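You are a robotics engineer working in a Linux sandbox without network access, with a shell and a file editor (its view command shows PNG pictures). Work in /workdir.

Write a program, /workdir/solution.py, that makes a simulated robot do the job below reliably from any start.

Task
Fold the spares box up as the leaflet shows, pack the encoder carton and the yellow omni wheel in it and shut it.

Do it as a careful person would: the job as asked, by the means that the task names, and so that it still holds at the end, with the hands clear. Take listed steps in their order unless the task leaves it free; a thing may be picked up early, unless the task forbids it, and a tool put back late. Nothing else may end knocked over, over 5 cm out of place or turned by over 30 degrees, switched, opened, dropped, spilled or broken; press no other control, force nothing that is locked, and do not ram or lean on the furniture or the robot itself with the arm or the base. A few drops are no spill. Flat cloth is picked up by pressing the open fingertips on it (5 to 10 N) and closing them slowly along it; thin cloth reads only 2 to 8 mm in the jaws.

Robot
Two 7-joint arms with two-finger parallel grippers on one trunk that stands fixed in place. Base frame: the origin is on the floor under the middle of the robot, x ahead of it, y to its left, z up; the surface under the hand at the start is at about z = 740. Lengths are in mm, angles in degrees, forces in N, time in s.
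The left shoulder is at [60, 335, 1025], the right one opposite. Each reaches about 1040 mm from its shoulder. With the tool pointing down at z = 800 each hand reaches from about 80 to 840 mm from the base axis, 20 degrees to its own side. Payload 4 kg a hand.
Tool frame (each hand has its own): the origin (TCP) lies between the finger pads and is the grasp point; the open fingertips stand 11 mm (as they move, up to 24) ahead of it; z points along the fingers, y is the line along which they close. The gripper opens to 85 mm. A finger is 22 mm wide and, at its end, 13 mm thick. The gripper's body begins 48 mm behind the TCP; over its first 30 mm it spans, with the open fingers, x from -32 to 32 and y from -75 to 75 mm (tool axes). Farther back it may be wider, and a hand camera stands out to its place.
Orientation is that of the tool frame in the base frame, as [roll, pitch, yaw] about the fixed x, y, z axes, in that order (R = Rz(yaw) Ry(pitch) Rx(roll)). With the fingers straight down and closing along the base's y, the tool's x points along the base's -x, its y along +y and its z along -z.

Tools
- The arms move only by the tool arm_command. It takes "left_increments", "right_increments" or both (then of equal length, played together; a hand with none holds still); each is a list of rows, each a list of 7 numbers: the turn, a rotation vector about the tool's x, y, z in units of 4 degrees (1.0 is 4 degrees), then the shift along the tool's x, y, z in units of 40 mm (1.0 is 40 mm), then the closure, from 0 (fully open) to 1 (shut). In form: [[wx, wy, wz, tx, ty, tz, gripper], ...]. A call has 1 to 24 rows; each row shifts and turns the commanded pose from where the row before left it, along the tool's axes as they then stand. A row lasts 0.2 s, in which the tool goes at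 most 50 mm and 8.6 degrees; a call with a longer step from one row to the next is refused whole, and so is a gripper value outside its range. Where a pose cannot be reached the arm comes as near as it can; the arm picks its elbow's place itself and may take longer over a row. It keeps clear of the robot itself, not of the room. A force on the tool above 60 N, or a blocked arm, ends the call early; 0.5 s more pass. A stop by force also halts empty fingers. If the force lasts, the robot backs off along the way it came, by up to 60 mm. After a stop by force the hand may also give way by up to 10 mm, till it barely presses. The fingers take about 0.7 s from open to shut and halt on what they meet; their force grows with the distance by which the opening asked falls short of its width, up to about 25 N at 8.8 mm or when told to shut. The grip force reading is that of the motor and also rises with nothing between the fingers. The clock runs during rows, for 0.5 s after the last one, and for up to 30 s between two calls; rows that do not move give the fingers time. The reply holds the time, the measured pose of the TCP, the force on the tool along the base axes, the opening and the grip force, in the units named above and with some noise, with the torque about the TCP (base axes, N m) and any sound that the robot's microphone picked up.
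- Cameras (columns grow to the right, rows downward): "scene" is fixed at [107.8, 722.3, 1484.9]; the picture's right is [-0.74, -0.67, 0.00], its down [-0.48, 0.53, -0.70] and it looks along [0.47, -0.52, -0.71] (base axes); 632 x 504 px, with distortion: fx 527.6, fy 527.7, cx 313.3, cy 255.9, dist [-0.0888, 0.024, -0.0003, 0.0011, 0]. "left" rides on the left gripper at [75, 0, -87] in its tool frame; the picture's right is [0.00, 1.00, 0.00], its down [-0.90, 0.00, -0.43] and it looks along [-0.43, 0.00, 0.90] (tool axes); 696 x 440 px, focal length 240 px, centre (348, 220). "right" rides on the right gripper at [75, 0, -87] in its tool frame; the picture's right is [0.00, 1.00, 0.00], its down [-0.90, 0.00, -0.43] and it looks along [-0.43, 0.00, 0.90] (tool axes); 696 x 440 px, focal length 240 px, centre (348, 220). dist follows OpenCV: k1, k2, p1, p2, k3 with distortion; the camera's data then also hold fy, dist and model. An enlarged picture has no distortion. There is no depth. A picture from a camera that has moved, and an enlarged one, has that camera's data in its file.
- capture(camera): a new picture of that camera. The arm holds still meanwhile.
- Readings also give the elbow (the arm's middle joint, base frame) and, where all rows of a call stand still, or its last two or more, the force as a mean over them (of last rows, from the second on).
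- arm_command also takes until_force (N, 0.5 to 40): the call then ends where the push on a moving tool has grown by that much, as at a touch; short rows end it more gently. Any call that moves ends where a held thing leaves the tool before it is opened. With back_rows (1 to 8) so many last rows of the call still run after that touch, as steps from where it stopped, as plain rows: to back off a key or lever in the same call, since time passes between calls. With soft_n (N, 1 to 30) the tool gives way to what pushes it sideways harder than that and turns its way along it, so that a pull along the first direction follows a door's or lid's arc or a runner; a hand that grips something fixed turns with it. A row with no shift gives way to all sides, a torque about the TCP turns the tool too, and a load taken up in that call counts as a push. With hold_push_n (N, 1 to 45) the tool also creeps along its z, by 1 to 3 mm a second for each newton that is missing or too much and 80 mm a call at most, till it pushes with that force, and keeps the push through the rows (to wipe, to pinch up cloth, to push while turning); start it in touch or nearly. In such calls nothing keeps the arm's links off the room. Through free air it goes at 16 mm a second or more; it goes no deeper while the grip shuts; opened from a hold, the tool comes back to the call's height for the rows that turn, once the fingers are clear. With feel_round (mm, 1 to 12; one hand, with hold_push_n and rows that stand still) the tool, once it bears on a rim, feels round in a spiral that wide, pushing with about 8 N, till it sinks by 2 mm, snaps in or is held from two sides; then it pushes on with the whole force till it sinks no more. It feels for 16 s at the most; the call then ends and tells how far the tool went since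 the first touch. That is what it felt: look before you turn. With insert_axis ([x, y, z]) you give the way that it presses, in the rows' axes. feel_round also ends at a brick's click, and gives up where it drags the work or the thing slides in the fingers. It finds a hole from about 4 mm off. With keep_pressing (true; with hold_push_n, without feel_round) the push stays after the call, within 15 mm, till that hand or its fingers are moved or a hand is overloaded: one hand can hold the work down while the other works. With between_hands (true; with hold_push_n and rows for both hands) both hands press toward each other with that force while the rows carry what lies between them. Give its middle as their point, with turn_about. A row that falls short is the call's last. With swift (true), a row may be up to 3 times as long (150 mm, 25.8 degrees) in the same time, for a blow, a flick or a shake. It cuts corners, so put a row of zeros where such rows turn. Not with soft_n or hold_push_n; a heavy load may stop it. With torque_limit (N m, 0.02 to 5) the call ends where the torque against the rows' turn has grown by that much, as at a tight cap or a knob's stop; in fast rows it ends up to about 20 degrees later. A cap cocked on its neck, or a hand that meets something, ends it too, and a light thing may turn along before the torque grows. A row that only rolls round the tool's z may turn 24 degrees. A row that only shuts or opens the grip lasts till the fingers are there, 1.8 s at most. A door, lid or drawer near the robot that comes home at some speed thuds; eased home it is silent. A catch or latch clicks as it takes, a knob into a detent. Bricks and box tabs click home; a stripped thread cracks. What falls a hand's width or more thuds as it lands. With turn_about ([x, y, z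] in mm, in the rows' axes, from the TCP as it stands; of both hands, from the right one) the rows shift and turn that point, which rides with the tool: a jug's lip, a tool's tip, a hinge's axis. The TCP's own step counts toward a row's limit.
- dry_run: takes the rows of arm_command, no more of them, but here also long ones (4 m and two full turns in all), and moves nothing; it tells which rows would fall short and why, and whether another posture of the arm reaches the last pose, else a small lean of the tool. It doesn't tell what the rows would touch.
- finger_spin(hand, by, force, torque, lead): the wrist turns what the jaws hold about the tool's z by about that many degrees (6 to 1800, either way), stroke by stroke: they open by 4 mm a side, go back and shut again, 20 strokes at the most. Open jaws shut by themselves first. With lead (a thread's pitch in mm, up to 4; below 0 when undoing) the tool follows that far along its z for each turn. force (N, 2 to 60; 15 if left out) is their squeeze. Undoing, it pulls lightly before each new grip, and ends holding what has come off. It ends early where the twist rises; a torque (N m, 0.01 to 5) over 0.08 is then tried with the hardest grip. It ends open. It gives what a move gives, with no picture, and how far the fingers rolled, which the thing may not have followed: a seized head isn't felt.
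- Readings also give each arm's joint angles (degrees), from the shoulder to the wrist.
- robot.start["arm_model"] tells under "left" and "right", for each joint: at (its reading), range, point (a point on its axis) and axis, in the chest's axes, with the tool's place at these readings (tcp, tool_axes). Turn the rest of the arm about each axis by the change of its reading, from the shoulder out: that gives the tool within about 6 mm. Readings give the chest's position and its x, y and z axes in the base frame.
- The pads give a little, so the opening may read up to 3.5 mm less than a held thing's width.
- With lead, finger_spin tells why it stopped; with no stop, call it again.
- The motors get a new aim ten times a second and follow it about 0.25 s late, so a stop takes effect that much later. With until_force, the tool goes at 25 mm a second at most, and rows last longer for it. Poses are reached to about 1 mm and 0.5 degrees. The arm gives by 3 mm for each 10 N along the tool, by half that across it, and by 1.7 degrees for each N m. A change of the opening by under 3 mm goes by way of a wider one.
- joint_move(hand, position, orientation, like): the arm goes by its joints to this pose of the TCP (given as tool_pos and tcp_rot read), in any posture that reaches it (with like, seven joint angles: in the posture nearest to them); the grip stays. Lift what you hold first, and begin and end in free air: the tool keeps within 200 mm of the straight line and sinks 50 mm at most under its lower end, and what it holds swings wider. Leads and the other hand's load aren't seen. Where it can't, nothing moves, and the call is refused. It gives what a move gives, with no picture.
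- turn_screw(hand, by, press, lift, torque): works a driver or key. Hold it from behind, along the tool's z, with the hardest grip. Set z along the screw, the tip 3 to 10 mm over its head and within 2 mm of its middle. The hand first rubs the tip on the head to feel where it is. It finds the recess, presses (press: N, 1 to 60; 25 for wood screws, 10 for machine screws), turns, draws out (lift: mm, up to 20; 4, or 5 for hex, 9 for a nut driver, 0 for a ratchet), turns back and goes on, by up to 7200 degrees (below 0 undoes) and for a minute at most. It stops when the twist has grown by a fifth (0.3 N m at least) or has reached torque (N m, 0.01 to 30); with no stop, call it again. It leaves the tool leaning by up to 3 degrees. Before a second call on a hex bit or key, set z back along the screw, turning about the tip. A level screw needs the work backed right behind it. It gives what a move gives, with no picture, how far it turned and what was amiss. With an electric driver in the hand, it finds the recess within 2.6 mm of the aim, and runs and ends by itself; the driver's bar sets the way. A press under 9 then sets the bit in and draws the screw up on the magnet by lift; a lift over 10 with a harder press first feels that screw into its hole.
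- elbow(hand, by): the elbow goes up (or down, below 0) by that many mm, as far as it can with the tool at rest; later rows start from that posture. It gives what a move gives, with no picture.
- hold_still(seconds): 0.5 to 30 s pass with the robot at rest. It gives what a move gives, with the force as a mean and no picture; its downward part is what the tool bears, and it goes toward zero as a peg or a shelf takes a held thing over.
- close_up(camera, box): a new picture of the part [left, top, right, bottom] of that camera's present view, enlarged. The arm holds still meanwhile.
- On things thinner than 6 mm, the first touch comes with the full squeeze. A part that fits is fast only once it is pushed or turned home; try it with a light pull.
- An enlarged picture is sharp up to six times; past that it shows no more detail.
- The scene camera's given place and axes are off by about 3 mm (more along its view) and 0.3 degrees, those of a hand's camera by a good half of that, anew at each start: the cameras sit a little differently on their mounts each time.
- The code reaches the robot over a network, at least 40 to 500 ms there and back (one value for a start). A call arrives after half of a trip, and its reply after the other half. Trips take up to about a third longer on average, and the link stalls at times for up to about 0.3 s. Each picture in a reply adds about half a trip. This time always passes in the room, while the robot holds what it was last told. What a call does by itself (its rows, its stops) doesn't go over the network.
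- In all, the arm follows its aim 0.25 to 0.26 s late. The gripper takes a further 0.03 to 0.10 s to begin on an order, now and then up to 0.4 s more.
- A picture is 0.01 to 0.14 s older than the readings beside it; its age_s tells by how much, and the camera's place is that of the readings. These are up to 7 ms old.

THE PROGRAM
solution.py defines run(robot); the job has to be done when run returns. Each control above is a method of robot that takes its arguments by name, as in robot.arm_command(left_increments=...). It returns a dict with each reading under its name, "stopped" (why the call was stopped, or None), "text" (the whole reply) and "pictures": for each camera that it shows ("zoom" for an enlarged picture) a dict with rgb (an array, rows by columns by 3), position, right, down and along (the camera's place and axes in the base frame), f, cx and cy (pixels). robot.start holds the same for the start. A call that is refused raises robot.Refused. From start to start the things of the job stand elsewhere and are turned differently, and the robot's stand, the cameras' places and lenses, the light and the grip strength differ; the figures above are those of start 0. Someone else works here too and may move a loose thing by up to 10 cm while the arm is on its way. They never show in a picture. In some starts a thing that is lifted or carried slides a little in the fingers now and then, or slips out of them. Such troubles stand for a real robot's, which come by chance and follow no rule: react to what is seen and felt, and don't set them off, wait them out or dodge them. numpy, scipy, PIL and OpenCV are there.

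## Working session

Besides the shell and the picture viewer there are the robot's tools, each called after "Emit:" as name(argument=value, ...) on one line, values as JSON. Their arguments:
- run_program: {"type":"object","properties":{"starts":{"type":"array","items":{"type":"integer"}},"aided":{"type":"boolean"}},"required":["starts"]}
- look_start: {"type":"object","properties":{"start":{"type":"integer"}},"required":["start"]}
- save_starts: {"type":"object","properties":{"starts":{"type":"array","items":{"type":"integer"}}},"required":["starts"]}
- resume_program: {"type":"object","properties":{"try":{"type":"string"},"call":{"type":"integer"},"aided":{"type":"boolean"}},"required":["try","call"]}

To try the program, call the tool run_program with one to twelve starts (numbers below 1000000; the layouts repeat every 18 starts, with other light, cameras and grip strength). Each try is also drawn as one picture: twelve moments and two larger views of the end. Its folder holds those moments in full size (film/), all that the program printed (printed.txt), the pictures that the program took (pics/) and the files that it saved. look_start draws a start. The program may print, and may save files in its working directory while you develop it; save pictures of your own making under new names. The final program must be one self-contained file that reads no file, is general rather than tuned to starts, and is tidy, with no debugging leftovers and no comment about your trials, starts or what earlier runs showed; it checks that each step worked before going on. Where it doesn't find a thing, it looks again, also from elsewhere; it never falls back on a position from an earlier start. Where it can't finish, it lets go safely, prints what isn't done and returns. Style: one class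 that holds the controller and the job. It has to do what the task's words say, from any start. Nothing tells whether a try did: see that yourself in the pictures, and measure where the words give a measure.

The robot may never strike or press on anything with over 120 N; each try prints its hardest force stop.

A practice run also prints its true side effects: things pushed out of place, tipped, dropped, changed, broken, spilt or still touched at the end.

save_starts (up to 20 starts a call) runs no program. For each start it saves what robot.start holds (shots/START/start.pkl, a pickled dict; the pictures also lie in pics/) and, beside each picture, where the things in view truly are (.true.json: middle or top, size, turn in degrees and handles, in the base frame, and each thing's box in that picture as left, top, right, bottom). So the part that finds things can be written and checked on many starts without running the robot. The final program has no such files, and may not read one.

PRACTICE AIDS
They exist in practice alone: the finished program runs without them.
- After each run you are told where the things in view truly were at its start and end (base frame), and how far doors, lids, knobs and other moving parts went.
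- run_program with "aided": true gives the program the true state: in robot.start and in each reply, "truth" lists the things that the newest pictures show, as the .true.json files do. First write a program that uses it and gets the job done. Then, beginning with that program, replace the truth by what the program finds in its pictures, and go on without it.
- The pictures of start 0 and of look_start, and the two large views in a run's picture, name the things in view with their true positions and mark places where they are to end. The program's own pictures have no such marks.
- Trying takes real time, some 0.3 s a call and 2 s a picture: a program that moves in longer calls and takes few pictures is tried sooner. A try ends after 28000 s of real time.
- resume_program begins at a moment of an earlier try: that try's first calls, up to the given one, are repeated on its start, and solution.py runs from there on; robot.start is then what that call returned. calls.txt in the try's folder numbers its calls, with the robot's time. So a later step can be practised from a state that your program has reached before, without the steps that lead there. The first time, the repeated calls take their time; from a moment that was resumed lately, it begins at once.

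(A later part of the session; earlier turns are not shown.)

```bash
cd /workdir && sed -n 900,1398p solution.py
```

```text
        along = 47 * cs(front) + 7 * cs(front + 0.62 * roll) + r * cs(front + roll) + 1.5 * cs(front + roll - 90)
        return (-56.5, CARD / 2) + along * (-1, 1)

    def look_at_front(self):
        """The curled wall hides much of the outline, so a small shift of the box in this view is not believed."""
        before = self.box_pose()
        self.look(self.front_hand, 70, -30, poses=[dict(front=front, top=0.6 * roll, inner=0.4 * roll)
                                                   for front in range(0, 91, 15) for roll in range(0, 181, 30)])
        if moved(before, self.box_pose()) < 12:
            self.state.update(zip(POSE, before))

    def fork(self, v, z, width=44, lean=0):
        """The front hand with the tip of its outer finger at (v, z), the other finger toward the box."""
        return self.pose((0, v, z), 0, (0, -lean), width, -90)

    def crease_front(self):
        """Curls the inner wall up, grips it and raises the front wall by it; both spring half way back."""
        hand, point, fork = self.front_hand, self.inner_wall_point, self.fork
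        self.hold_tray()
        # the edge rises so steeply that the front wall lifts too; then the crease next to that wall gives way first
        lift = [(85, 1.5), (85, 4.5), (86, 9), (86, 15), (85, 23), (82, 32), (77, 41), (73, 45), (69, 47)]
        if self.state['top'] + self.state['inner'] > 10:
            self.move(hand, [fork(-168, z, lean=12) for z in (120, 3)])
        elif not self.break_crease(hand, 'top', (0, -56.5), 100, 0, lift, [(77, 43), (87, 36), (96, 25)], 20):
            self.look_at_front()
            return False
        under_edge = [(-158, 2), (-151, 3)] + [point(front, roll, 46) + (3.4, -15) for front, roll in
                                               ((1, 30), (2, 40), (3, 50), (3, 61), (3, 72))]
        self.move(hand, [fork(v, z, lean=12) for v, z in under_edge]
                  + [fork(*point(2, 82, 34), lean=8), fork(*point(2, 88, 12), 30), STAY], 10)
        self.move(hand, [fork(*point(2, 88, 12), width) for width in (20, 10, 0)] + [STAY] * 2)

        def gripping(front, lean, squash=0):
            """The inner wall leans that far toward the box; `squash` pushes it toward the front wall's hinge."""
            v, z = point(front, 90 + lean - front, 12) + (1.5 + squash, 0)
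            return fork(v, z, 0, -lean)

        self.move(hand, [gripping(5, lean, lean / 4) for lean in range(5, 31, 5)] + [STAY] * 3)
        self.move(hand, [gripping(5, 30, 3)] + [gripping(front, 30) for front in range(12, 69, 8)] + [STAY] * 2, 10)
        self.move(hand, [(None, None, 12), (None, None, 24)] + [fork(*point(front, 60, 12), 30, 10 - 0.6 * front)
                                                                for front in (56, 42, 28)] + [fork(-112, 110, 30)], 20)
        self.look_at_front()
        return self.state['front'] > 18

    def roll_inner_wall(self):
        """One finger backs the front wall while the other rolls the inner wall down against it."""
        hand, fork = self.front_hand, self.fork
        self.move(hand, [fork(-150, 110, 38, 30), fork(-150, 39, 38, 45), fork(-115, 39, 38, 45)])
        self.move(hand, [fork(-61, 39, 38, 45), STAY], 10)
        self.move(hand, [fork(-61, 39, 38, lean) for lean in range(40, -1, -5)] + [STAY] * 2)
        self.move(hand, [fork(-61, 30, 38), fork(-60, 5, 34)] + [STAY] * 2, 5)
        for _ in range(3):
            # a squeeze on the end of a wall that has sprung up between the fingers would spoil its creases
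            if self.readings[hand + '_width'] > 41:
                break
            # the fingers rise as they close, or their friction would wedge the tabs on the floor
            self.move(hand, [fork(-59.5, z, width) for z, width in ((4.5, 30), (6, 26), (9, 22), (12, 18), (14, 14))]
                      + [STAY] * 3)
            if self.readings[hand + '_width'] < 23:
                return True
            self.move(hand, [fork(-59.5, z, 34) for z in (14, 14, 4.5)])
        return False

    def close_front(self):
        """Squeezes the double wall shut and drags its inner face down, harder at each attempt."""
        hand, fork = self.front_hand, self.fork
        closed = self.roll_inner_wall()
        if closed:
            # where the grip alone is too weak for the last bit, the arm pulls too
            for pull in (0, 5, 10, 15, 19):
                self.move(hand, [fork(-56.5 - pull, 15, 0), STAY, STAY])
                if self.readings[hand + '_width'] < 10.5:
                    break
            self.move(hand, [fork(-58 - 4 * self.attempt, 15, 5 if self.attempt < 2 else 0), STAY])
            self.move(hand, [STAY] * 8, hold_push_n=min(40 + 5 * self.attempt, 45))
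            self.take_aim(hand)
        self.move(hand, [(None, None, 30 if closed else 60), STAY, STAY, self.raised(hand, 125)[:2] + (None,)], 30)
        self.take_aim(hand)
        return closed

    def lock_front(self):
        """Closes the double wall and presses on it till both tabs click into their slots."""
        hand = self.front_hand
        self.hold_tray()
        if self.clicks < 2 and self.close_front() and self.clicks < 2:
            self.move(hand, [self.pose((0, -51, z), 0) for z in (80, 80, 56)])
            for z in range(50, 31, -3):
                if self.clicks < 2:
                    self.move(hand, [self.pose((0, -51, z), 0), STAY, STAY])
        if self.clicks < 2:
            self.look_at_front()
            return False
        self.state.update(LOCKED)
        self.bent = [name for name in self.bent if name not in LOCKED]
        self.look(hand, 70, -30)
        return True

    def fold_wing(self, su):
        name = ('wing', su)
        self.hold(self.front_hand, -15 * su, 111)
        top, dwell = 166 + 3 * self.attempt, 16 - 6 * su + 10 * self.attempt
        self.fold_panel(self.lid_hand, name, (77 * su, 172), 39, 90, top, dwell)
        self.look(self.lid_hand, 0, 265, [name])
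        return self.state[name] > 89

    def fold_flap(self):
        """The flap is creased only so far that it stays springy: that is what keeps the lid shut."""
        self.hold(self.front_hand, 0, 115, lean=35)
        self.fold_panel(self.lid_hand, 'flap', (0, 206.5), 38.5, 0, 98 + 6 * self.attempt, 0)
        self.look(self.lid_hand, 60, 290, ['flap'])
        return self.state['flap'] > 38

    @staticmethod
    def lid_point(back, lid, r, flap=None):
        """(v, z) on the outer face of the lid, or of its flap, r from that panel's hinge."""
        point, angle = (56.5, CARD / 2) + 47 * cs(back), back + lid
        if flap is not None:
            point, angle = point + 103 * cs(angle), angle + flap
        return point + r * cs(angle) + CARD / 2 * cs(angle - 90)

    def behind_lid(self, v, z):
        return self.pose((0, v, z), 90, (0, 32), x=-11)

    def round_back(self, r, angle):
        return self.behind_lid(*(56.5, CARD / 2) + r * cs(angle))

    def raise_back(self):
        hand = self.lid_hand
        self.hold(self.front_hand, 0, 22, push=15, lean=35)

        def under_flap(angle, flap):
            return self.behind_lid(*self.lid_point(angle, 0.87 * angle, 20, flap))

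        self.move(hand, [self.behind_lid(255, self.clear_z), self.behind_lid(255, 60), self.behind_lid(245, 17)])
        self.move(hand, [under_flap(angle, 58) for angle in (0, 4, 10, 17, 24, 32)] + [STAY] * 4, 20)
        self.move(hand, [under_flap(angle, 52) for angle in (22, 12, 4)]
                  + [self.behind_lid(240, 45), self.round_back(165, 6)], 25)
        self.move(hand, [self.round_back(145, 7), self.round_back(138, 12)]
                  + [self.round_back(134, angle) for angle in (20, 30, 40, 50, 60, 70, 80, 87)] + [STAY] * 4, 20)
        self.move(hand, [self.round_back(135, angle) for angle in (75, 62, 50, 33)]
                  + [self.round_back(175, 30), self.behind_lid(220, 160)], 25)
        self.clear_z = 175
        self.state.update(back=36, lid=1)
        self.let_go()
        self.look(self.front_hand, 0, -40, ['back', 'lid'], z=0)
        return self.state['back'] + self.state['lid'] > 25

    # --------------------------------------------------------------- packing

    def search(self, name, hand):
        """Looks for a good from above its last place, then over the whole table."""
        self.rise(hand, 260)
        if not self.locate([self.shoot(hand)], name):
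            self.survey(lambda views: self.locate(views, name), f'the {name}')
            self.move_both({hand: [self.upright(450, k * 400, 330, k * 90)] for hand, k in SIDE.items()})

    def grip_azimuth(self, name, hand):
        good = self.goods[name]
        if name == CARTON:
            return SIDE[hand] * 40 + wrap(good[2] - SIDE[hand] * 40, 180)
        azimuths = SIDE[hand] * np.arange(-45, 121, 15)
        fingers = good[:2] + np.array([-55, 55])[:, None, None] * cs(azimuths + 90).T
        space = np.minimum(lookup(self.room, fingers).min(0), 35)
        return azimuths[(space - abs(azimuths - SIDE[hand] * 90) / 10).argmax()]

    def pick(self, name, hand, inside=False):
        """Grips a good, lifts it a little and returns the azimuth; inside the tray it only shows from above."""
        self.rise(hand)
        for _ in range(8):
            inside = inside and self.centre_for_grip(name)
            x, y = self.goods[name][:2]
            azimuth = self.grip_azimuth(name, hand)
            self.move(hand, [self.upright(x, y, z, azimuth) for z in (self.clear_z - 20, 55)])
            found = self.goods[name] if inside else self.find_good(self.shoot(hand), name)
            if found is None:
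                self.search(name, hand)
                continue
            self.goods[name] = found
            if np.linalg.norm(found[:2] - (x, y)) > 15:
                continue
            if name == CARTON:
                azimuth += wrap(found[2] - azimuth, 180)
            size = GOODS[name][1]
            opening = min(size + (12 if inside else 30), OPEN)
            position, axes, _ = self.upright(*found[:2], 4, azimuth, size)
            way = [(None, axes, opening), (position + (0, 0, 35), None, None), (position, None, None)]
            if not self.move(hand, way, until_force=6)['stopped']:
                self.move(hand, [(position, axes, 0)] + [STAY] * 4)
                self.carrying = True
                try:
                    self.move(hand, [(position + (0, 0, 15), axes, 0), STAY], 10)
                    if 12 < self.readings[hand + '_width'] < size + 6:
                        return azimuth
                except Trouble:
                    pass
            self.release(hand, opening)
        raise Trouble(f'the {name} cannot be picked up')

    def release(self, hand, width):
        self.carrying = False
        self.move(hand, [(None, None, width), STAY, STAY])
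        self.move(hand, [self.raised(hand, self.aim[hand][0][2] - self.table + 25)], 15)
        self.rise(hand)

    def carry(self, name, hand, way, down):
        """Carries the gripped good along a way and sets it down; notes if it left the fingers before."""
        grip = self.readings[hand + '_width']
        self.dropped = True
        with suppress(Trouble):
            self.move(hand, way, 25)
            if self.readings[hand + '_width'] > 12:
                self.move(hand, [down], until_force=4)
                self.dropped = self.readings[hand + '_width'] < 12
        self.goods[name][:2] = self.aim[hand][0][:2]
        self.release(hand, min(grip + 6, OPEN))

    def set_aside(self, name, hand, spot):
        self.stand_aside(self.other(hand))
        azimuth = self.pick(name, hand)
        x, y = self.goods[name][:2]
        line = np.linspace((x, y), spot, 20)
        z = 20 if lookup(self.room, line).min() > 45 and (self.goods_gaps(line) < 40).sum() == 1 else 65
        size = GOODS[name][1]
        # the wrist cannot keep every azimuth on the far side of the table
        turned = np.clip(azimuth, -75, 75) if SIDE[hand] * spot[1] < 100 else azimuth
        way = [self.upright(*place, size)[:2] + (0,) for place in
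               ((x, y, z, azimuth), (*spot, z, turned), (*spot, 14, turned), (*spot, 4, turned))]
        self.carry(name, hand, way[:-1], way[-1])
        self.search(name, hand)

    def in_tray(self, name, spare=0):
        u, v = self.in_box(self.goods[name][:2])
        return abs(u) < 62 + spare and abs(v - 2) < 32 + spare

    def look_inside(self, hand, name):
        found = self.find_good(self.look(hand, 0, 40 * self.outward(hand), z=0), name, CARD)
        if found is None:
            self.search(name, hand)
        else:
            self.goods[name] = found

    def lay_flat(self, hand, name):
        """Tips a good over that may have come to stand or lean at the front wall."""
        u, v = self.in_box(self.goods[name][:2])
        if abs(u) < 85 and abs(v + 52) < 42:
            sweep = [(-52 + out * np.sign(v + 52), z) for out, z in ((-28, 130), (-28, 55), (50, 55), (50, 130))]
            self.move(hand, [self.pose((u, *at), 90 * self.outward(hand)) for at in sweep], 15)
            self.look_inside(hand, name)

    def nudge(self, name, u):
        """Slides a good that lies in the tray to (u, 2) under the fingertips, while the front wall is pinned."""
        hand, at = self.lid_hand, self.in_box(self.goods[name][:2])
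        start = np.clip(at, (-58, -8), (58, 14))

        def over(spot, z):
            return self.pose((*spot, z), 0, (0, 10))

        self.hold(self.front_hand, 0, -64, 47, push=10)
        self.move(hand, [self.raised(hand, self.clear_z), over(start, 150), over(start, 80)])
        if self.move(hand, [over(start, z) for z in range(28, 12, -3)], until_force=2)['stopped']:
            end = start + (u, 2) - at
            end += 3 * np.sign(end - start)
            self.move(hand, [STAY, STAY, over(end, self.pad_tip(hand, 0)[2]), STAY], 4, hold_push_n=3)
            self.take_aim(hand)
        self.stand_aside(hand)
        self.let_go()
        self.look_inside(self.front_hand, name)

    def centre_for_grip(self, name):
        """Makes room for the fingers beside a good in the tray; tells whether it is still there."""
        self.look_inside(self.front_hand, name)
        u, v = self.in_box(self.goods[name][:2])
        if self.in_tray(name) and v > -22 and abs(u - SET_AT[name]) > 7:
            self.nudge(name, SET_AT[name])
        if not self.in_tray(name, 14):
            return False
        # the fingers keep off the front wall, at which the good may lean
        self.goods[name][:2] += max(-30 - self.in_box(self.goods[name][:2])[1], 0) * cs(self.state['heading'])
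        return True

    def pack(self, name, lean=0):
        """Sets a good down in the tray; a lean along u keeps the knuckles off the side wall."""
        inside = self.in_tray(name, 14)
        hand = self.front_hand if inside else 'left' if self.goods[name][1] > self.state['y'] else 'right'
        self.stand_aside(self.other(hand))
        self.pick(name, hand, inside)
        v = self.in_box(self.goods[name][:2])[1]
        size, over = GOODS[name][1], 70 if v < 60 else 150
        stations = [(-125, over)] * int(v < -90) + [(2, over), (2, 58), (2, 6.5)]
        way = [self.pose((SET_AT[name], *at), 90 * self.outward(hand), (lean, 0), size)[:2] + (0,) for at in stations]
        self.carry(name, hand, [self.raised(hand, over + tip_ahead(size))] + way[:-1], way[-1])
        self.look_inside(hand, name)
        if self.dropped:
            self.lay_flat(hand, name)
        return self.in_tray(name) and not self.dropped

    def carton_beyond(self, u):
        """Whether the carton was set down in the tray, along the sides and with its middle beyond u."""
        return (self.in_tray(CARTON) and not self.dropped and self.in_box(self.goods[CARTON][:2])[0] > u
                and abs(wrap(self.goods[CARTON][2] - self.state['heading'], 180)) < 30)

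    def nearer_hand(self):
        return min(SIDE, key=lambda hand: np.linalg.norm(self.in_box(self.aim[hand][0][:2])))

    def push_carton_aside(self):
        """Slides the carton to the far side, a finger behind it and one outside the wall, to leave room."""
        hand = self.nearer_hand()
        v = np.clip(self.in_box(self.goods[CARTON][:2])[1], -12, 16)

        def astride(u, z, width=OPEN):
            return self.pose((u, v, z), 90 * self.outward(hand), width=width, pad=0)

        self.move(hand, [self.raised(hand, self.clear_z), astride(92, 160), astride(92, 30), astride(82.5, 30)])
        pushed = not self.move(hand, [astride(82.5, 13)], until_force=4)['stopped']
        if pushed:
            self.move(hand, [astride(83.5, 13, width) for width in (80, 75, 70, 65, 60, 56, 56, 56)])
        width = 64 if pushed else OPEN
        self.move(hand, [astride(87, 15 if pushed else 30, width), STAY, astride(88, 70, width)], 20)
        self.look_inside(hand, CARTON)

    def place_carton(self):
        """Sets the carton down where a finger can get behind it, then slides it aside."""
        if not self.carton_beyond(18 + 8 * (self.attempt % 2)):
            self.pack(CARTON, lean=-6)
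        if self.carton_beyond(18):
            self.push_carton_aside()
        return self.carton_beyond(44)

    def clear_of_walls(self, name):
        """Whether a good leaves room for the lid's wings and flap, which go down along the walls."""
        (u, v), (length, width) = self.in_box(self.goods[name][:2]), GOODS[name][:2]
        c, s = abs(cs((self.goods[name][2] - self.state['heading']) * (name == CARTON)))
        return abs(u) + (width * c + length * s) / 2 < 74 and v - (length * c + width * s) / 2 > -41

    def arrange(self, name):
        """Checks that a good is still in the tray, and slides it off a wall that it has come too near."""
        self.look_inside(self.nearer_hand(), name)
        if not self.in_tray(name, 14):
            self.pack(name)
        elif not self.clear_of_walls(name):
            self.nudge(name, STAYS_AT[name])
        return self.in_tray(name) and self.clear_of_walls(name) and not self.dropped

    # -------------------------------------------------------------- shutting

    def in_front(self, v, z, lean=25):
        return self.pose((0, v, z), -90, (0, -lean), x=-11)

    def shifted(self, pose, v, z, wider=0):
        return pose[0] + self.box_frame()[1] @ (0, v, z), pose[1], min(pose[2] + wider, OPEN)

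    def steadying(self):
        """The way of the front hand to the front wall, where it keeps the box from sliding."""
        return [self.in_front(-70, 46, 38), self.in_front(-58.5, 44, 38)]

    def lower_lid(self, most_force):
        """One hand lowers the lid while the other steadies the box and then tucks the flap in."""
        hand, helper, point, in_front = self.lid_hand, self.front_hand, self.lid_point, self.in_front

        def on_flap(lid, flap):
            return in_front(*point(90, lid, 28, flap))

        def on_lid(lid, camera=90):
            return self.pose((0, *point(90, lid, 80) + 11 * abs(cs(lid + 32)[0]) * cs(lid) - (2, 0)), camera, (0, 32))

        def spreading(width, lean, r):
            return self.pose((0, *point(90, 58, r)), 0, (0, lean), width, -90)

        def spanning(lid, z=38):
            """One finger on the lid and the other behind the back wall."""
            span = (58.3, z) - point(90, lid, 72)
            return self.pose((0, 58.3, z), 0, (0, np.degrees(np.arctan2(-span[1], span[0]))), np.hypot(*span), 90)

        def together(way, helper_way):
            self.move_both({hand: way + [STAY] * 2, helper: helper_way + [STAY] * 2}, 20)
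            if np.linalg.norm(self.force(hand)) > most_force:
                raise Trouble('the lid meets something')

        self.move_both({hand: [self.raised(hand, self.clear_z), self.behind_lid(220, 160)],
                        helper: [self.raised(helper, self.clear_z), in_front(-80, 120, 38)]})
        if self.state['lid'] < 20:
            under = np.clip(self.state['back'] + self.state['lid'] - 6, 8, 30)
            self.move_both({hand: [self.round_back(r, under) for r in (175, 135)], helper: self.steadying()}, 30)
            together([self.round_back(135, angle) for angle in (42, 55, 65, 75, 85, 92)], [])
            together([on_lid(lid) for lid in (12, 25, 35, 45, 52, 58)], [])
            together([on_lid(58, camera=0)] + [spreading(width, 29, 76) for width in (10, 25, 40, 55, 70, OPEN)]
                     + [spreading(OPEN, 36, 72), spanning(58)], [])
        else:
            self.move_both({hand: [self.shifted(spanning(58), 120, z) for z in (100, 0)], helper: self.steadying()})
            together([spanning(58)], [])
        if self.state['lid'] < 72:
            together([], [in_front(-85, 50, 38), in_front(-92, 95, 30), in_front(-75, 112), in_front(-50, 112)])
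            together([], [on_flap(58, 50), on_flap(58, 60), on_flap(59, 70)])
            together([spanning(lid) for lid in (59, 61, 62, 63)],
                     [on_flap(60, 81), on_flap(61, 92), on_flap(62, 105), on_flap(63, 120)])
            together([spanning(lid) for lid in (66, 70, 74)],
                     [in_front(-36, 62), in_front(-38, 58), in_front(-40, 56.5)])
            together([spanning(78, 36), spanning(85, 33)], [in_front(-48, 58), in_front(-65, 62)])
        together([spanning(85, 33), spanning(90, 31)] + [STAY] * 8, [])
        self.move(hand, [self.shifted(self.aim[hand], v, z, 6) for v, z in ((4, 15), (30, 110))], 10)

    def ease_lid_back(self):
        """Lets the lid spring open again while the front hand keeps the box from being pushed away by it."""
        hand, helper = self.lid_hand, self.front_hand
        if self.pad_tip(helper, 0)[2] > 55:
            self.move(helper, [self.shifted(self.aim[helper], -45, 0), *self.steadying()], 15)
        self.move(hand, [self.shifted(self.aim[hand], v, z, 8) for v, z in ((0, 0), (4, 15), (150, 20))], 15)

    def shut(self):
        """Shuts the lid, then feels how high its front edge stands and looks that no inside shows."""
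        hand = self.front_hand
        try:
            self.lower_lid(10 + 8 * self.attempt)
        except Trouble:
            self.ease_lid_back()
        self.move(hand, [self.in_front(-100, 130)], 20)
        self.stand_aside(self.lid_hand)
        self.move(hand, [self.raised(hand, self.clear_z), self.pose((0, -60, 160), -90, width=OPEN)])
        view = self.shoot(hand)
        origin, axes = self.box_frame()
        opening = np.array(list(product(range(-65, 66, 5), range(-40, 46, 5), [50]))) @ axes.T + origin
        columns, rows = self.project(view, opening).astype(int).T
        if np.mean(view['brown'][rows, columns]) > 0.2:
            self.measure(view, poses=[dict(back=back, lid=lid, flap=60)
                                      for back, lid in product(range(40, 91, 10), range(0, 61, 10))])
            return False
        # the fingertips cover both the front wall's top and the lid's edge, so they always meet one of them
        self.move(hand, [self.pose((0, -42, z), -90) for z in (150, 125)])
        self.move(hand, [self.pose((0, -42, z), -90) for z in (62, 57, 54, 51, 48, 45, 42)], 30, until_force=1.5)
        height = self.pad_tip(hand, 0)[2]
        self.rise(hand)
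        if height < 44:
            raise Trouble('the box is no longer where it was')
        self.state['lid'] = 90 - np.degrees(np.arctan((height - 50) / 100))
        return height < 55

    # --------------------------------------------------------------- the job

    def fold_sides(self):
        for su in (-1, 1):
            self.repeat(self.fold_side, su, tries=4)

    def fold_ears(self):
        for sv, su in product((-1, 1), (1, -1)):
            self.repeat(self.fold_ear, su, sv)

    def fold_front(self):
        self.repeat(self.square_sides)
        self.repeat(self.crease_front, tries=4)
        self.repeat(self.lock_front, tries=4)

    def fold_lid(self):
        for su in (1, -1):
            self.repeat(self.fold_wing, su, tries=4)
        self.repeat(self.fold_flap, tries=4)

    def fold_back(self):
        self.repeat(self.raise_back)

    def pack_carton(self):
        self.repeat(self.place_carton, tries=6)

    def pack_wheel(self):
        self.repeat(self.pack, WHEEL, tries=5)

    def shut_box(self):
        for name in GOODS:
            self.repeat(self.arrange, name, tries=5)
        self.repeat(self.shut)

    def steps(self):
        return [('laying the blank out', self.lay_out), ('folding the sides up', self.fold_sides),
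                ('folding the ears in', self.fold_ears), ('locking the front wall', self.fold_front),
                ('folding the wings and the flap', self.fold_lid), ('raising the back wall', self.fold_back),
                ('packing the carton', self.pack_carton), ('packing the wheel', self.pack_wheel),
                ('shutting the box', self.shut_box)]

    def finish(self):
        """Lets go of everything and takes both hands away."""
        self.carrying = False
        self.draw_back()
        for hand in (*SIDE, *SIDE):
            with suppress(Trouble, self.robot.Refused):
                self.stand_aside(hand)

    def run(self):
        steps = self.steps()
        try:
            while steps:
                steps[0][1]()
                steps.pop(0)
            print('The box is folded, packed and shut.')
        except (Trouble, self.robot.Refused) as trouble:
            print(f'Stopped: {trouble}. Not done: {", ".join(name for name, _ in steps)}.')
        self.finish()


def run(robot):
    BoxPacker(robot).run()
```

Emit:
run_program(starts=[100,101,102,103,104,105,106,107,108,109], aided=false)

```text
start 100: the program ran to its end; ended at 543 s after 260 calls; force stops 0; side effects: none; picture: runs/076_start100/film.png
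truly, at the start (base frame, mm): spares box middle [478.0, 18.0, 741.0], turned -165.0 degrees; encoder carton middle [619.0, 439.0, 749.0], turned 107.0 degrees; spares box inside top [478.0, 17.0, 743.0], turned -165.0 degrees; yellow omni wheel middle [452.0, -339.0, 748.0], turned -55.0 degrees; spares box lid flap middle [535.0, -200.0, 741.0], turned to 0.0 degrees (shut 90.0, open 0.0); spares box lid middle [517.0, -132.0, 741.0], turned to -0.0 degrees (shut 90.0, open 0.0); spares box right lid wing middle [427.0, -158.0, 741.0], turned to 0.0 degrees (shut 90.0, open 0.0); orange ball middle [630.0, -300.0, 765.0], turned 102.0 degrees; spares box left lid wing middle [608.0, -111.0, 741.0], turned to 0.0 degrees (shut 90.0, open 0.0); spares box back wall middle [498.0, -59.0, 741.0], turned to -0.0 degrees (shut 90.0, open 0.0); spares box right back ear middle [396.0, -85.0, 741.0], turned to 0.0 degrees (shut 90.0, open 0.0); ball dish middle [630.0, -300.0, 749.0], turned -81.0 degrees; spares box left back ear middle [599.0, -32.0, 741.0], turned to 0.0 degrees (shut 90.0, open 0.0); spares box inner wall middle [444.0, 148.0, 741.0], turned to 0.0 degrees (shut 90.0, open 0.0); spares box right side middle [376.0, -8.0, 741.0], turned to -0.0 degrees (shut 90.0, open 0.0); spares box wall top middle [451.0, 122.0, 741.0], turned to -0.0 degrees (shut 90.0, open 0.0)
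truly, at the end (base frame, mm): orange ball middle [630.0, -300.0, 765.0], turned 102.0 degrees; ball dish middle [630.0, -300.0, 749.0], turned -81.0 degrees
truly, parts that move: spares box lid flap turns from 90 (shut) to 0 (open) degrees: 0 at the start, 0 to 113.5 on the way, 86.5 at the end; spares box lid turns from 90 (shut) to 0 (open) degrees: -0 at the start, -0.2 to 93.1 on the way, 93.1 at the end; spares box right lid wing turns from 90 (shut) to 0 (open) degrees: 0 at the start, 0 to 166.4 on the way, 96.5 at the end; spares box left lid wing turns from 90 (shut) to 0 (open) degrees: 0 at the start, 0 to 168.3 on the way, 92.6 at the end; spares box back wall turns from 90 (shut) to 0 (open) degrees: -0 at the start, -0.2 to 90.5 on the way, 87.4 at the end; spares box right back ear turns from 90 (shut) to 0 (open) degrees: 0 at the start, -54.8 to 157.6 on the way, 89.4 at the end; spares box left back ear turns from 90 (shut) to 0 (open) degrees: 0 at the start, -27.2 to 156.3 on the way, 89.4 at the end; spares box inner wall turns from 90 (shut) to 0 (open) degrees: 0 at the start, -1 to 110.1 on the way, 98.4 at the end
The box is folded, packed and shut.

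start 101: the program ran to its end; ended at 621 s after 299 calls; force stops 0; side effects: none; picture: runs/076_start101/film.png
truly, at the start (base frame, mm): spares box middle [634.0, -141.0, 741.0], turned 171.0 degrees; encoder carton middle [490.0, 129.0, 749.0], turned 128.0 degrees; spares box inside top [634.0, -143.0, 743.0], turned 171.0 degrees; yellow omni wheel middle [428.0, -453.0, 748.0], turned -144.0 degrees; spares box right lid wing middle [517.0, -282.0, 741.0], turned to 0.0 degrees (shut 90.0, open 0.0); spares box right back ear middle [518.0, -203.0, 741.0], turned to 0.0 degrees (shut 90.0, open 0.0); spares box lid middle [610.0, -294.0, 741.0], turned to -0.0 degrees (shut 90.0, open 0.0); spares box lid flap middle [599.0, -364.0, 741.0], turned to 0.0 degrees (shut 90.0, open 0.0); orange ball middle [565.0, -462.0, 765.0], turned 126.0 degrees; spares box back wall middle [622.0, -220.0, 741.0], turned to -0.0 degrees (shut 90.0, open 0.0); spares box right side middle [531.0, -124.0, 741.0], turned to -0.0 degrees (shut 90.0, open 0.0); spares box right front ear middle [544.0, -43.0, 741.0], turned to -0.0 degrees (shut 90.0, open 0.0); ball dish middle [565.0, -462.0, 749.0], turned -57.0 degrees; spares box inner wall middle [656.0, -9.0, 741.0], turned to 0.0 degrees (shut 90.0, open 0.0); spares box wall top middle [651.0, -35.0, 741.0], turned to -0.0 degrees (shut 90.0, open 0.0); spares box front wall middle [647.0, -62.0, 741.0], turned to -0.0 degrees (shut 90.0, open 0.0)
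truly, at the end (base frame, mm): orange ball middle [565.0, -462.0, 765.0], turned 126.0 degrees; ball dish middle [565.0, -462.0, 749.0], turned -57.0 degrees
truly, parts that move: spares box right lid wing turns from 90 (shut) to 0 (open) degrees: 0 at the start, 0 to 167.1 on the way, 96.9 at the end; spares box right back ear turns from 90 (shut) to 0 (open) degrees: 0 at the start, -60.6 to 156.6 on the way, 89.4 at the end; spares box lid turns from 90 (shut) to 0 (open) degrees: -0 at the start, -0.2 to 95.9 on the way, 95.9 at the end; spares box lid flap turns from 90 (shut) to 0 (open) degrees: 0 at the start, 0 to 108.2 on the way, 83.7 at the end; spares box back wall turns from 90 (shut) to 0 (open) degrees: -0 at the start, -0.2 to 90.5 on the way, 87.6 at the end; spares box right side turns from 90 (shut) to 0 (open) degrees: -0 at the start, -0.1 to 155.3 on the way, 90 at the end; spares box right front ear turns from 90 (shut) to 0 (open) degrees: -0 at the start, -60.6 to 160.3 on the way, 89.6 at the end; spares box inner wall turns from 90 (shut) to 0 (open) degrees: 0 at the start, 0 to 110.2 on the way, 98.4 at the end
The box is folded, packed and shut.

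start 102: the program ran to its end; ended at 549 s after 264 calls; force stops 0; side effects: none; picture: runs/076_start102/film.png
truly, at the start (base frame, mm): spares box middle [390.0, -86.0, 741.0], turned -3.0 degrees; encoder carton middle [376.0, 287.0, 749.0], turned 90.0 degrees; spares box inside top [390.0, -84.0, 743.0], turned -3.0 degrees; yellow omni wheel middle [382.0, -317.0, 748.0], turned 135.0 degrees; orange ball middle [497.0, -328.0, 765.0], turned 92.0 degrees; ball dish middle [497.0, -328.0, 749.0], turned -91.0 degrees; spares box right front ear middle [491.0, -173.0, 741.0], turned to -0.0 degrees (shut 90.0, open 0.0); spares box inner wall middle [383.0, -219.0, 741.0], turned to 0.0 degrees (shut 90.0, open 0.0); spares box right lid wing middle [492.0, 67.0, 741.0], turned to 0.0 degrees (shut 90.0, open 0.0); spares box wall top middle [384.0, -193.0, 741.0], turned to -0.0 degrees (shut 90.0, open 0.0); spares box lid flap middle [401.0, 140.0, 741.0], turned to 0.0 degrees (shut 90.0, open 0.0); spares box front wall middle [386.0, -166.0, 741.0], turned to -0.0 degrees (shut 90.0, open 0.0); spares box lid middle [398.0, 69.0, 741.0], turned to -0.0 degrees (shut 90.0, open 0.0); spares box right side middle [495.0, -91.0, 741.0], turned to -0.0 degrees (shut 90.0, open 0.0); spares box right back ear middle [499.0, -11.0, 741.0], turned to 0.0 degrees (shut 90.0, open 0.0); spares box back wall middle [394.0, -5.0, 741.0], turned to -0.0 degrees (shut 90.0, open 0.0)
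truly, at the end (base frame, mm): spares box middle [453.0, -32.0, 741.0], turned -3.0 degrees; orange ball middle [497.0, -328.0, 765.0], turned 92.0 degrees; ball dish middle [497.0, -328.0, 749.0], turned -91.0 degrees
truly, parts that move: spares box right front ear turns from 90 (shut) to 0 (open) degrees: -0 at the start, -27.9 to 155 on the way, 89.6 at the end; spares box inner wall turns from 90 (shut) to 0 (open) degrees: 0 at the start, 0 to 110.1 on the way, 97 at the end; spares box right lid wing turns from 90 (shut) to 0 (open) degrees: 0 at the start, 0 to 166.2 on the way, 91.5 at the end; spares box wall top turns from 90 (shut) to 0 (open) degrees: -0 at the start, -0 to 102.6 on the way, 82.1 at the end; spares box lid flap turns from 90 (shut) to 0 (open) degrees: 0 at the start, 0 to 106.1 on the way, 86.5 at the end; spares box front wall turns from 90 (shut) to 0 (open) degrees: -0 at the start, -0.1 to 90.6 on the way, 89.4 at the end; spares box lid turns from 90 (shut) to 0 (open) degrees: -0 at the start, -0.2 to 93.1 on the way, 93.1 at the end; spares box right side turns from 90 (shut) to 0 (open) degrees: -0 at the start, -0 to 146.6 on the way, 89.2 at the end
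The box is folded, packed and shut.

start 103: the program ran to its end; ended at 579 s after 275 calls; force stops 0; side effects: none; picture: runs/076_start103/film.png
truly, at the start (base frame, mm): spares box middle [492.0, 23.0, 741.0], turned -33.0 degrees; encoder carton middle [304.0, 183.0, 749.0], turned -110.0 degrees; spares box inside top [493.0, 25.0, 743.0], turned -33.0 degrees; yellow omni wheel middle [310.0, -202.0, 748.0], turned -61.0 degrees; orange ball middle [539.0, -219.0, 765.0], turned 56.0 degrees; ball dish middle [539.0, -219.0, 749.0], turned -127.0 degrees; spares box left lid wing middle [500.0, 207.0, 741.0], turned to 0.0 degrees (shut 90.0, open 0.0); spares box right front ear middle [535.0, -103.0, 741.0], turned to -0.0 degrees (shut 90.0, open 0.0); spares box left back ear middle [448.0, 148.0, 741.0], turned to 0.0 degrees (shut 90.0, open 0.0); spares box inner wall middle [419.0, -88.0, 741.0], turned to 0.0 degrees (shut 90.0, open 0.0); spares box lid flap middle [616.0, 212.0, 741.0], turned to 0.0 degrees (shut 90.0, open 0.0); spares box lid middle [577.0, 153.0, 741.0], turned to -0.0 degrees (shut 90.0, open 0.0); spares box wall top middle [434.0, -66.0, 741.0], turned to -0.0 degrees (shut 90.0, open 0.0); spares box front wall middle [448.0, -44.0, 741.0], turned to -0.0 degrees (shut 90.0, open 0.0); spares box back wall middle [536.0, 91.0, 741.0], turned to -0.0 degrees (shut 90.0, open 0.0); spares box right side middle [580.0, -34.0, 741.0], turned to -0.0 degrees (shut 90.0, open 0.0)
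truly, at the end (base frame, mm): spares box middle [476.0, 27.0, 741.0], turned -5.0 degrees; orange ball middle [539.0, -219.0, 765.0], turned 56.0 degrees; ball dish middle [539.0, -219.0, 749.0], turned -127.0 degrees
truly, parts that move: spares box left lid wing turns from 90 (shut) to 0 (open) degrees: 0 at the start, 0 to 166.1 on the way, 96.2 at the end; spares box right front ear turns from 90 (shut) to 0 (open) degrees: -0 at the start, -26.8 to 153.8 on the way, 89.6 at the end; spares box left back ear turns from 90 (shut) to 0 (open) degrees: 0 at the start, -55.2 to 155.7 on the way, 89.4 at the end; spares box inner wall turns from 90 (shut) to 0 (open) degrees: 0 at the start, -1.6 to 109.6 on the way, 96.2 at the end; spares box lid flap turns from 90 (shut) to 0 (open) degrees: 0 at the start, 0 to 109.7 on the way, 85.9 at the end; spares box lid turns from 90 (shut) to 0 (open) degrees: -0 at the start, -0.3 to 93.3 on the way, 93.3 at the end; spares box wall top turns from 90 (shut) to 0 (open) degrees: -0 at the start, -0 to 110.7 on the way, 83.3 at the end; spares box front wall turns from 90 (shut) to 0 (open) degrees: -0 at the start, -0.1 to 90.5 on the way, 89.4 at the end
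The box is folded, packed and shut.

start 104: the program ran to its end; ended at 604 s after 274 calls; force stops 0; side effects: none; picture: runs/076_start104/film.png
truly, at the start (base frame, mm): spares box middle [404.0, -97.0, 741.0], turned 48.0 degrees; encoder carton middle [551.0, 135.0, 749.0], turned 69.0 degrees; spares box inside top [402.0, -96.0, 743.0], turned 48.0 degrees; yellow omni wheel middle [343.0, -319.0, 748.0], turned -135.0 degrees; spares box right side middle [474.0, -19.0, 741.0], turned to -0.0 degrees (shut 90.0, open 0.0); spares box right back ear middle [414.0, 34.0, 741.0], turned to 0.0 degrees (shut 90.0, open 0.0); spares box right front ear middle [535.0, -73.0, 741.0], turned to -0.0 degrees (shut 90.0, open 0.0); leaflet middle [800.0, 31.0, 873.0], turned -86.0 degrees; spares box right lid wing middle [348.0, 78.0, 741.0], turned to 0.0 degrees (shut 90.0, open 0.0); orange ball middle [669.0, -292.0, 765.0], turned 64.0 degrees; spares box left front ear middle [395.0, -230.0, 741.0], turned to -0.0 degrees (shut 90.0, open 0.0); ball dish middle [669.0, -292.0, 749.0], turned -119.0 degrees; spares box back wall middle [344.0, -44.0, 741.0], turned to -0.0 degrees (shut 90.0, open 0.0); spares box inner wall middle [503.0, -186.0, 741.0], turned to -0.0 degrees (shut 90.0, open 0.0); spares box front wall middle [463.0, -150.0, 741.0], turned to -0.0 degrees (shut 90.0, open 0.0); spares box wall top middle [483.0, -168.0, 741.0], turned to -0.0 degrees (shut 90.0, open 0.0)
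truly, at the end (base frame, mm): spares box middle [481.0, -20.0, 741.0], turned -1.0 degrees; encoder carton middle [283.0, -310.0, 749.0], turned 69.0 degrees; spares box inside top [481.0, -18.0, 743.0], turned -1.0 degrees; yellow omni wheel middle [343.0, -319.0, 748.0], turned -135.0 degrees; spares box lid flap middle [484.0, 159.0, 850.0], turned to 46.3 degrees (shut 90.0, open 0.0); orange ball middle [669.0, -292.0, 765.0], turned 64.0 degrees; ball dish middle [669.0, -292.0, 749.0], turned -119.0 degrees; spares box left lid wing middle [408.0, 109.0, 815.0], turned to 97.1 degrees (shut 90.0, open 0.0); spares box lid middle [483.0, 116.0, 800.0], turned to 0.7 degrees (shut 90.0, open 0.0)
truly, parts that move: spares box right side turns from 90 (shut) to 0 (open) degrees: -0 at the start, -0 to 145.7 on the way, 89.4 at the end; spares box right back ear turns from 90 (shut) to 0 (open) degrees: 0 at the start, -26.5 to 154.5 on the way, 84.8 at the end; spares box right front ear turns from 90 (shut) to 0 (open) degrees: -0 at the start, -26.5 to 156.7 on the way, 89.6 at the end; spares box right lid wing turns from 90 (shut) to 0 (open) degrees: 0 at the start, 0 to 169 on the way, 93.8 at the end; spares box left front ear turns from 90 (shut) to 0 (open) degrees: -0 at the start, -45.7 to 160 on the way, 89.6 at the end; spares box back wall turns from 90 (shut) to 0 (open) degrees: -0 at the start, -0.2 to 81.7 on the way, 36.2 at the end; spares box inner wall turns from 90 (shut) to 0 (open) degrees: -0 at the start, -0 to 109.7 on the way, 96.3 at the end; spares box front wall turns from 90 (shut) to 0 (open) degrees: -0 at the start, -0.1 to 90.5 on the way, 89.4 at the end
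Stopped: out of reach. Not done: packing the carton, packing the wheel, shutting the box.

start 105: the program ran to its end; ended at 526 s after 257 calls; force stops 0; side effects: none; picture: runs/076_start105/film.png
truly, at the start (base frame, mm): spares box middle [464.0, -99.0, 741.0], turned 180.0 degrees; encoder carton middle [416.0, 211.0, 749.0], turned 123.0 degrees; spares box inside top [464.0, -101.0, 743.0], turned 180.0 degrees; yellow omni wheel middle [292.0, -497.0, 748.0], turned 161.0 degrees; orange ball middle [456.0, -405.0, 765.0], turned 106.0 degrees; spares box right front ear middle [359.0, -17.0, 741.0], turned to -0.0 degrees (shut 90.0, open 0.0); spares box lid flap middle [464.0, -325.0, 741.0], turned to 0.0 degrees (shut 90.0, open 0.0); ball dish middle [456.0, -405.0, 749.0], turned -77.0 degrees; spares box wall top middle [464.0, 8.0, 741.0], turned to -0.0 degrees (shut 90.0, open 0.0); spares box inner wall middle [464.0, 34.0, 741.0], turned to 0.0 degrees (shut 90.0, open 0.0); spares box front wall middle [464.0, -19.0, 741.0], turned to -0.0 degrees (shut 90.0, open 0.0); spares box left lid wing middle [558.0, -257.0, 741.0], turned to 0.0 degrees (shut 90.0, open 0.0); spares box lid middle [464.0, -254.0, 741.0], turned to -0.0 degrees (shut 90.0, open 0.0); spares box right side middle [359.0, -99.0, 741.0], turned to -0.0 degrees (shut 90.0, open 0.0); spares box left back ear middle [569.0, -179.0, 741.0], turned to 0.0 degrees (shut 90.0, open 0.0); spares box back wall middle [464.0, -179.0, 741.0], turned to -0.0 degrees (shut 90.0, open 0.0)
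truly, at the end (base frame, mm): spares box inside top [482.0, -37.0, 743.0], turned 178.0 degrees; orange ball middle [456.0, -405.0, 765.0], turned 106.0 degrees; ball dish middle [456.0, -405.0, 749.0], turned -77.0 degrees
truly, parts that move: spares box right front ear turns from 90 (shut) to 0 (open) degrees: -0 at the start, -47.1 to 159.4 on the way, 89.6 at the end; spares box lid flap turns from 90 (shut) to 0 (open) degrees: 0 at the start, 0 to 107.1 on the way, 85.4 at the end; spares box wall top turns from 90 (shut) to 0 (open) degrees: -0 at the start, -0 to 104.7 on the way, 82 at the end; spares box inner wall turns from 90 (shut) to 0 (open) degrees: 0 at the start, -1.6 to 110.1 on the way, 97 at the end; spares box front wall turns from 90 (shut) to 0 (open) degrees: -0 at the start, -0.1 to 90.5 on the way, 89.4 at the end; spares box left lid wing turns from 90 (shut) to 0 (open) degrees: 0 at the start, 0 to 164.9 on the way, 91 at the end; spares box lid turns from 90 (shut) to 0 (open) degrees: -0 at the start, -0.2 to 94.3 on the way, 94.3 at the end; spares box right side turns from 90 (shut) to 0 (open) degrees: -0 at the start, -0 to 151.4 on the way, 89.8 at the end
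The box is folded, packed and shut.

start 106: the program ran to its end; ended at 560 s after 281 calls; force stops 0; side effects: none; picture: runs/076_start106/film.png
truly, at the start (base frame, mm): spares box middle [482.0, 30.0, 741.0], turned 9.0 degrees; encoder carton middle [576.0, 352.0, 749.0], turned -125.0 degrees; spares box inside top [482.0, 32.0, 743.0], turned 9.0 degrees; yellow omni wheel middle [664.0, -134.0, 748.0], turned -31.0 degrees; spares box lid flap middle [448.0, 253.0, 741.0], turned to 0.0 degrees (shut 90.0, open 0.0); spares box right lid wing middle [551.0, 200.0, 741.0], turned to 0.0 degrees (shut 90.0, open 0.0); spares box lid middle [459.0, 183.0, 741.0], turned to -0.0 degrees (shut 90.0, open 0.0); spares box inner wall middle [502.0, -102.0, 741.0], turned to 0.0 degrees (shut 90.0, open 0.0); spares box left front ear middle [391.0, -67.0, 741.0], turned to -0.0 degrees (shut 90.0, open 0.0); spares box wall top middle [498.0, -76.0, 741.0], turned to -0.0 degrees (shut 90.0, open 0.0); spares box front wall middle [494.0, -49.0, 741.0], turned to -0.0 degrees (shut 90.0, open 0.0); spares box right back ear middle [574.0, 125.0, 741.0], turned to 0.0 degrees (shut 90.0, open 0.0); spares box left lid wing middle [366.0, 172.0, 741.0], turned to 0.0 degrees (shut 90.0, open 0.0); spares box left side middle [378.0, 14.0, 741.0], turned to -0.0 degrees (shut 90.0, open 0.0); spares box back wall middle [470.0, 109.0, 741.0], turned to -0.0 degrees (shut 90.0, open 0.0); spares box right front ear middle [599.0, -36.0, 741.0], turned to -0.0 degrees (shut 90.0, open 0.0)
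truly, at the end (base frame, mm): spares box middle [512.0, 17.0, 741.0], turned -2.0 degrees; orange ball middle [670.0, -280.0, 765.0], turned 106.0 degrees; ball dish middle [670.0, -280.0, 749.0], turned -77.0 degrees
truly, parts that move: spares box lid flap turns from 90 (shut) to 0 (open) degrees: 0 at the start, 0 to 106.1 on the way, 86.5 at the end; spares box right lid wing turns from 90 (shut) to 0 (open) degrees: 0 at the start, 0 to 169 on the way, 93.1 at the end; spares box lid turns from 90 (shut) to 0 (open) degrees: -0 at the start, -0.3 to 93.1 on the way, 93.1 at the end; spares box inner wall turns from 90 (shut) to 0 (open) degrees: 0 at the start, -1.6 to 110.1 on the way, 98.6 at the end; spares box left front ear turns from 90 (shut) to 0 (open) degrees: -0 at the start, -50.4 to 159.8 on the way, 89.6 at the end; spares box wall top turns from 90 (shut) to 0 (open) degrees: -0 at the start, -0 to 105.4 on the way, 80.5 at the end; spares box front wall turns from 90 (shut) to 0 (open) degrees: -0 at the start, -0.1 to 90.5 on the way, 89.5 at the end; spares box right back ear turns from 90 (shut) to 0 (open) degrees: 0 at the start, -26.2 to 156.9 on the way, 89.4 at the end
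The box is folded, packed and shut.

start 107: the program ran to its end; ended at 560 s after 254 calls; force stops 0; side effects: none; picture: runs/076_start107/film.png
truly, at the start (base frame, mm): spares box middle [351.0, -15.0, 741.0], turned -28.0 degrees; encoder carton middle [327.0, 329.0, 749.0], turned 38.0 degrees; spares box inside top [352.0, -13.0, 743.0], turned -28.0 degrees; yellow omni wheel middle [371.0, -308.0, 748.0], turned -48.0 degrees; spares box right front ear middle [406.0, -136.0, 741.0], turned to -0.0 degrees (shut 90.0, open 0.0); orange ball middle [609.0, -373.0, 765.0], turned 87.0 degrees; ball dish middle [609.0, -373.0, 749.0], turned -96.0 degrees; spares box right side middle [444.0, -64.0, 741.0], turned to -0.0 degrees (shut 90.0, open 0.0); spares box lid flap middle [456.0, 185.0, 741.0], turned to 0.0 degrees (shut 90.0, open 0.0); spares box inner wall middle [289.0, -133.0, 741.0], turned to 0.0 degrees (shut 90.0, open 0.0); spares box wall top middle [301.0, -109.0, 741.0], turned to -0.0 degrees (shut 90.0, open 0.0); spares box front wall middle [314.0, -86.0, 741.0], turned to -0.0 degrees (shut 90.0, open 0.0); spares box lid middle [423.0, 123.0, 741.0], turned to -0.0 degrees (shut 90.0, open 0.0); spares box right back ear middle [481.0, 7.0, 741.0], turned to 0.0 degrees (shut 90.0, open 0.0); spares box left lid wing middle [342.0, 169.0, 741.0], turned to 0.0 degrees (shut 90.0, open 0.0); spares box right lid wing middle [508.0, 81.0, 741.0], turned to 0.0 degrees (shut 90.0, open 0.0)
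truly, at the end (base frame, mm): spares box middle [469.0, 4.0, 741.0], turned 1.0 degrees; spares box inside top [469.0, 6.0, 743.0], turned 1.0 degrees; orange ball middle [609.0, -373.0, 765.0], turned 87.0 degrees; ball dish middle [609.0, -373.0, 749.0], turned -96.0 degrees; duct tape middle [780.0, 450.0, 764.0], turned -90.0 degrees; sticky notes middle [790.0, -550.0, 745.0], turned -76.0 degrees
truly, parts that move: spares box right front ear turns from 90 (shut) to 0 (open) degrees: -0 at the start, -25.6 to 156.5 on the way, 89.6 at the end; spares box right side turns from 90 (shut) to 0 (open) degrees: -0 at the start, -0 to 145.4 on the way, 89.6 at the end; spares box lid flap turns from 90 (shut) to 0 (open) degrees: 0 at the start, 0 to 112.2 on the way, 86.2 at the end; spares box inner wall turns from 90 (shut) to 0 (open) degrees: 0 at the start, -1.5 to 110.2 on the way, 98.3 at the end; spares box wall top turns from 90 (shut) to 0 (open) degrees: -0 at the start, -0 to 102.7 on the way, 81 at the end; spares box front wall turns from 90 (shut) to 0 (open) degrees: -0 at the start, -0.1 to 90.5 on the way, 89.5 at the end; spares box lid turns from 90 (shut) to 0 (open) degrees: -0 at the start, -0.3 to 93.1 on the way, 93.1 at the end; spares box right back ear turns from 90 (shut) to 0 (open) degrees: 0 at the start, -25.6 to 156.5 on the way, 89.4 at the end
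The box is folded, packed and shut.

start 108: the program ran to its end; ended at 745 s after 315 calls; force stops 0; side effects: none; picture: runs/076_start108/film.png
truly, at the start (base frame, mm): spares box middle [445.0, 248.0, 741.0], turned -153.0 degrees; encoder carton middle [499.0, 479.0, 749.0], turned -24.0 degrees; spares box inside top [446.0, 246.0, 743.0], turned -153.0 degrees; yellow omni wheel middle [499.0, -100.0, 748.0], turned -42.0 degrees; spares box right lid wing middle [434.0, 64.0, 741.0], turned to 0.0 degrees (shut 90.0, open 0.0); spares box right back ear middle [388.0, 129.0, 741.0], turned to 0.0 degrees (shut 90.0, open 0.0); spares box lid middle [516.0, 110.0, 741.0], turned to -0.0 degrees (shut 90.0, open 0.0); spares box right side middle [352.0, 200.0, 741.0], turned to -0.0 degrees (shut 90.0, open 0.0); spares box lid flap middle [549.0, 47.0, 741.0], turned to 0.0 degrees (shut 90.0, open 0.0); spares box back wall middle [482.0, 176.0, 741.0], turned to -0.0 degrees (shut 90.0, open 0.0); orange ball middle [488.0, -210.0, 765.0], turned 71.0 degrees; spares box right front ear middle [314.0, 273.0, 741.0], turned to -0.0 degrees (shut 90.0, open 0.0); spares box left lid wing middle [601.0, 151.0, 741.0], turned to 0.0 degrees (shut 90.0, open 0.0); spares box inner wall middle [384.0, 367.0, 741.0], turned to 0.0 degrees (shut 90.0, open 0.0); ball dish middle [488.0, -210.0, 749.0], turned -112.0 degrees; spares box wall top middle [396.0, 343.0, 741.0], turned to -0.0 degrees (shut 90.0, open 0.0)
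truly, at the end (base frame, mm): spares box middle [473.0, 35.0, 741.0], turned 0.0 degrees; orange ball middle [488.0, -210.0, 765.0], turned 71.0 degrees; ball dish middle [488.0, -210.0, 749.0], turned -112.0 degrees
truly, parts that move: spares box right lid wing turns from 90 (shut) to 0 (open) degrees: 0 at the start, 0 to 167.6 on the way, 92.7 at the end; spares box right back ear turns from 90 (shut) to 0 (open) degrees: 0 at the start, -27.9 to 158.7 on the way, 89.4 at the end; spares box lid turns from 90 (shut) to 0 (open) degrees: -0 at the start, -0.2 to 94.1 on the way, 94.1 at the end; spares box right side turns from 90 (shut) to 0 (open) degrees: -0 at the start, -0 to 146.7 on the way, 89.4 at the end; spares box lid flap turns from 90 (shut) to 0 (open) degrees: 0 at the start, 0 to 105.2 on the way, 85.6 at the end; spares box back wall turns from 90 (shut) to 0 (open) degrees: -0 at the start, -0.2 to 90.5 on the way, 87.4 at the end; spares box right front ear turns from 90 (shut) to 0 (open) degrees: -0 at the start, -27.9 to 156.1 on the way, 89.6 at the end; spares box left lid wing turns from 90 (shut) to 0 (open) degrees: 0 at the start, 0 to 163.5 on the way, 94.9 at the end
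The box is folded, packed and shut.

start 109: the program ran to its end; ended at 756 s after 326 calls; force stops 0; side effects: none; picture: runs/076_start109/film.png
truly, at the start (base frame, mm): spares box middle [527.0, -140.0, 741.0], turned -26.0 degrees; encoder carton middle [428.0, 237.0, 749.0], turned 74.0 degrees; spares box inside top [528.0, -138.0, 743.0], turned -26.0 degrees; yellow omni wheel middle [349.0, -251.0, 748.0], turned 79.0 degrees; spares box left lid wing middle [511.0, 43.0, 741.0], turned to 0.0 degrees (shut 90.0, open 0.0); spares box lid flap middle [625.0, 64.0, 741.0], turned to 0.0 degrees (shut 90.0, open 0.0); spares box lid middle [594.0, 0.0, 741.0], turned to -0.0 degrees (shut 90.0, open 0.0); spares box left back ear middle [467.0, -23.0, 741.0], turned to 0.0 degrees (shut 90.0, open 0.0); spares box back wall middle [562.0, -68.0, 741.0], turned to -0.0 degrees (shut 90.0, open 0.0); orange ball middle [499.0, -358.0, 765.0], turned 69.0 degrees; spares box inner wall middle [470.0, -261.0, 741.0], turned to 0.0 degrees (shut 90.0, open 0.0); spares box right lid wing middle [680.0, -38.0, 741.0], turned to 0.0 degrees (shut 90.0, open 0.0); spares box wall top middle [481.0, -237.0, 741.0], turned to -0.0 degrees (shut 90.0, open 0.0); ball dish middle [499.0, -358.0, 749.0], turned -114.0 degrees; spares box front wall middle [493.0, -212.0, 741.0], turned to -0.0 degrees (shut 90.0, open 0.0); leaflet middle [834.0, 112.0, 873.0], turned -87.0 degrees
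truly, at the end (base frame, mm): orange ball middle [499.0, -358.0, 765.0], turned 69.0 degrees; ball dish middle [499.0, -358.0, 749.0], turned -114.0 degrees
truly, parts that move: spares box left lid wing turns from 90 (shut) to 0 (open) degrees: 0 at the start, 0 to 169 on the way, 93.7 at the end; spares box lid flap turns from 90 (shut) to 0 (open) degrees: 0 at the start, 0 to 111.3 on the way, 85.3 at the end; spares box lid turns from 90 (shut) to 0 (open) degrees: -0 at the start, -0.2 to 94.4 on the way, 94.4 at the end; spares box left back ear turns from 90 (shut) to 0 (open) degrees: 0 at the start, -26.9 to 156.5 on the way, 89.4 at the end; spares box back wall turns from 90 (shut) to 0 (open) degrees: -0 at the start, -0.2 to 90.5 on the way, 87.5 at the end; spares box inner wall turns from 90 (shut) to 0 (open) degrees: 0 at the start, 0 to 108.6 on the way, 94.6 at the end; spares box right lid wing turns from 90 (shut) to 0 (open) degrees: 0 at the start, 0 to 163.5 on the way, 95.3 at the end; spares box wall top turns from 90 (shut) to 0 (open) degrees: -0 at the start, -0 to 103.4 on the way, 84.5 at the end
The box is folded, packed and shut.
```

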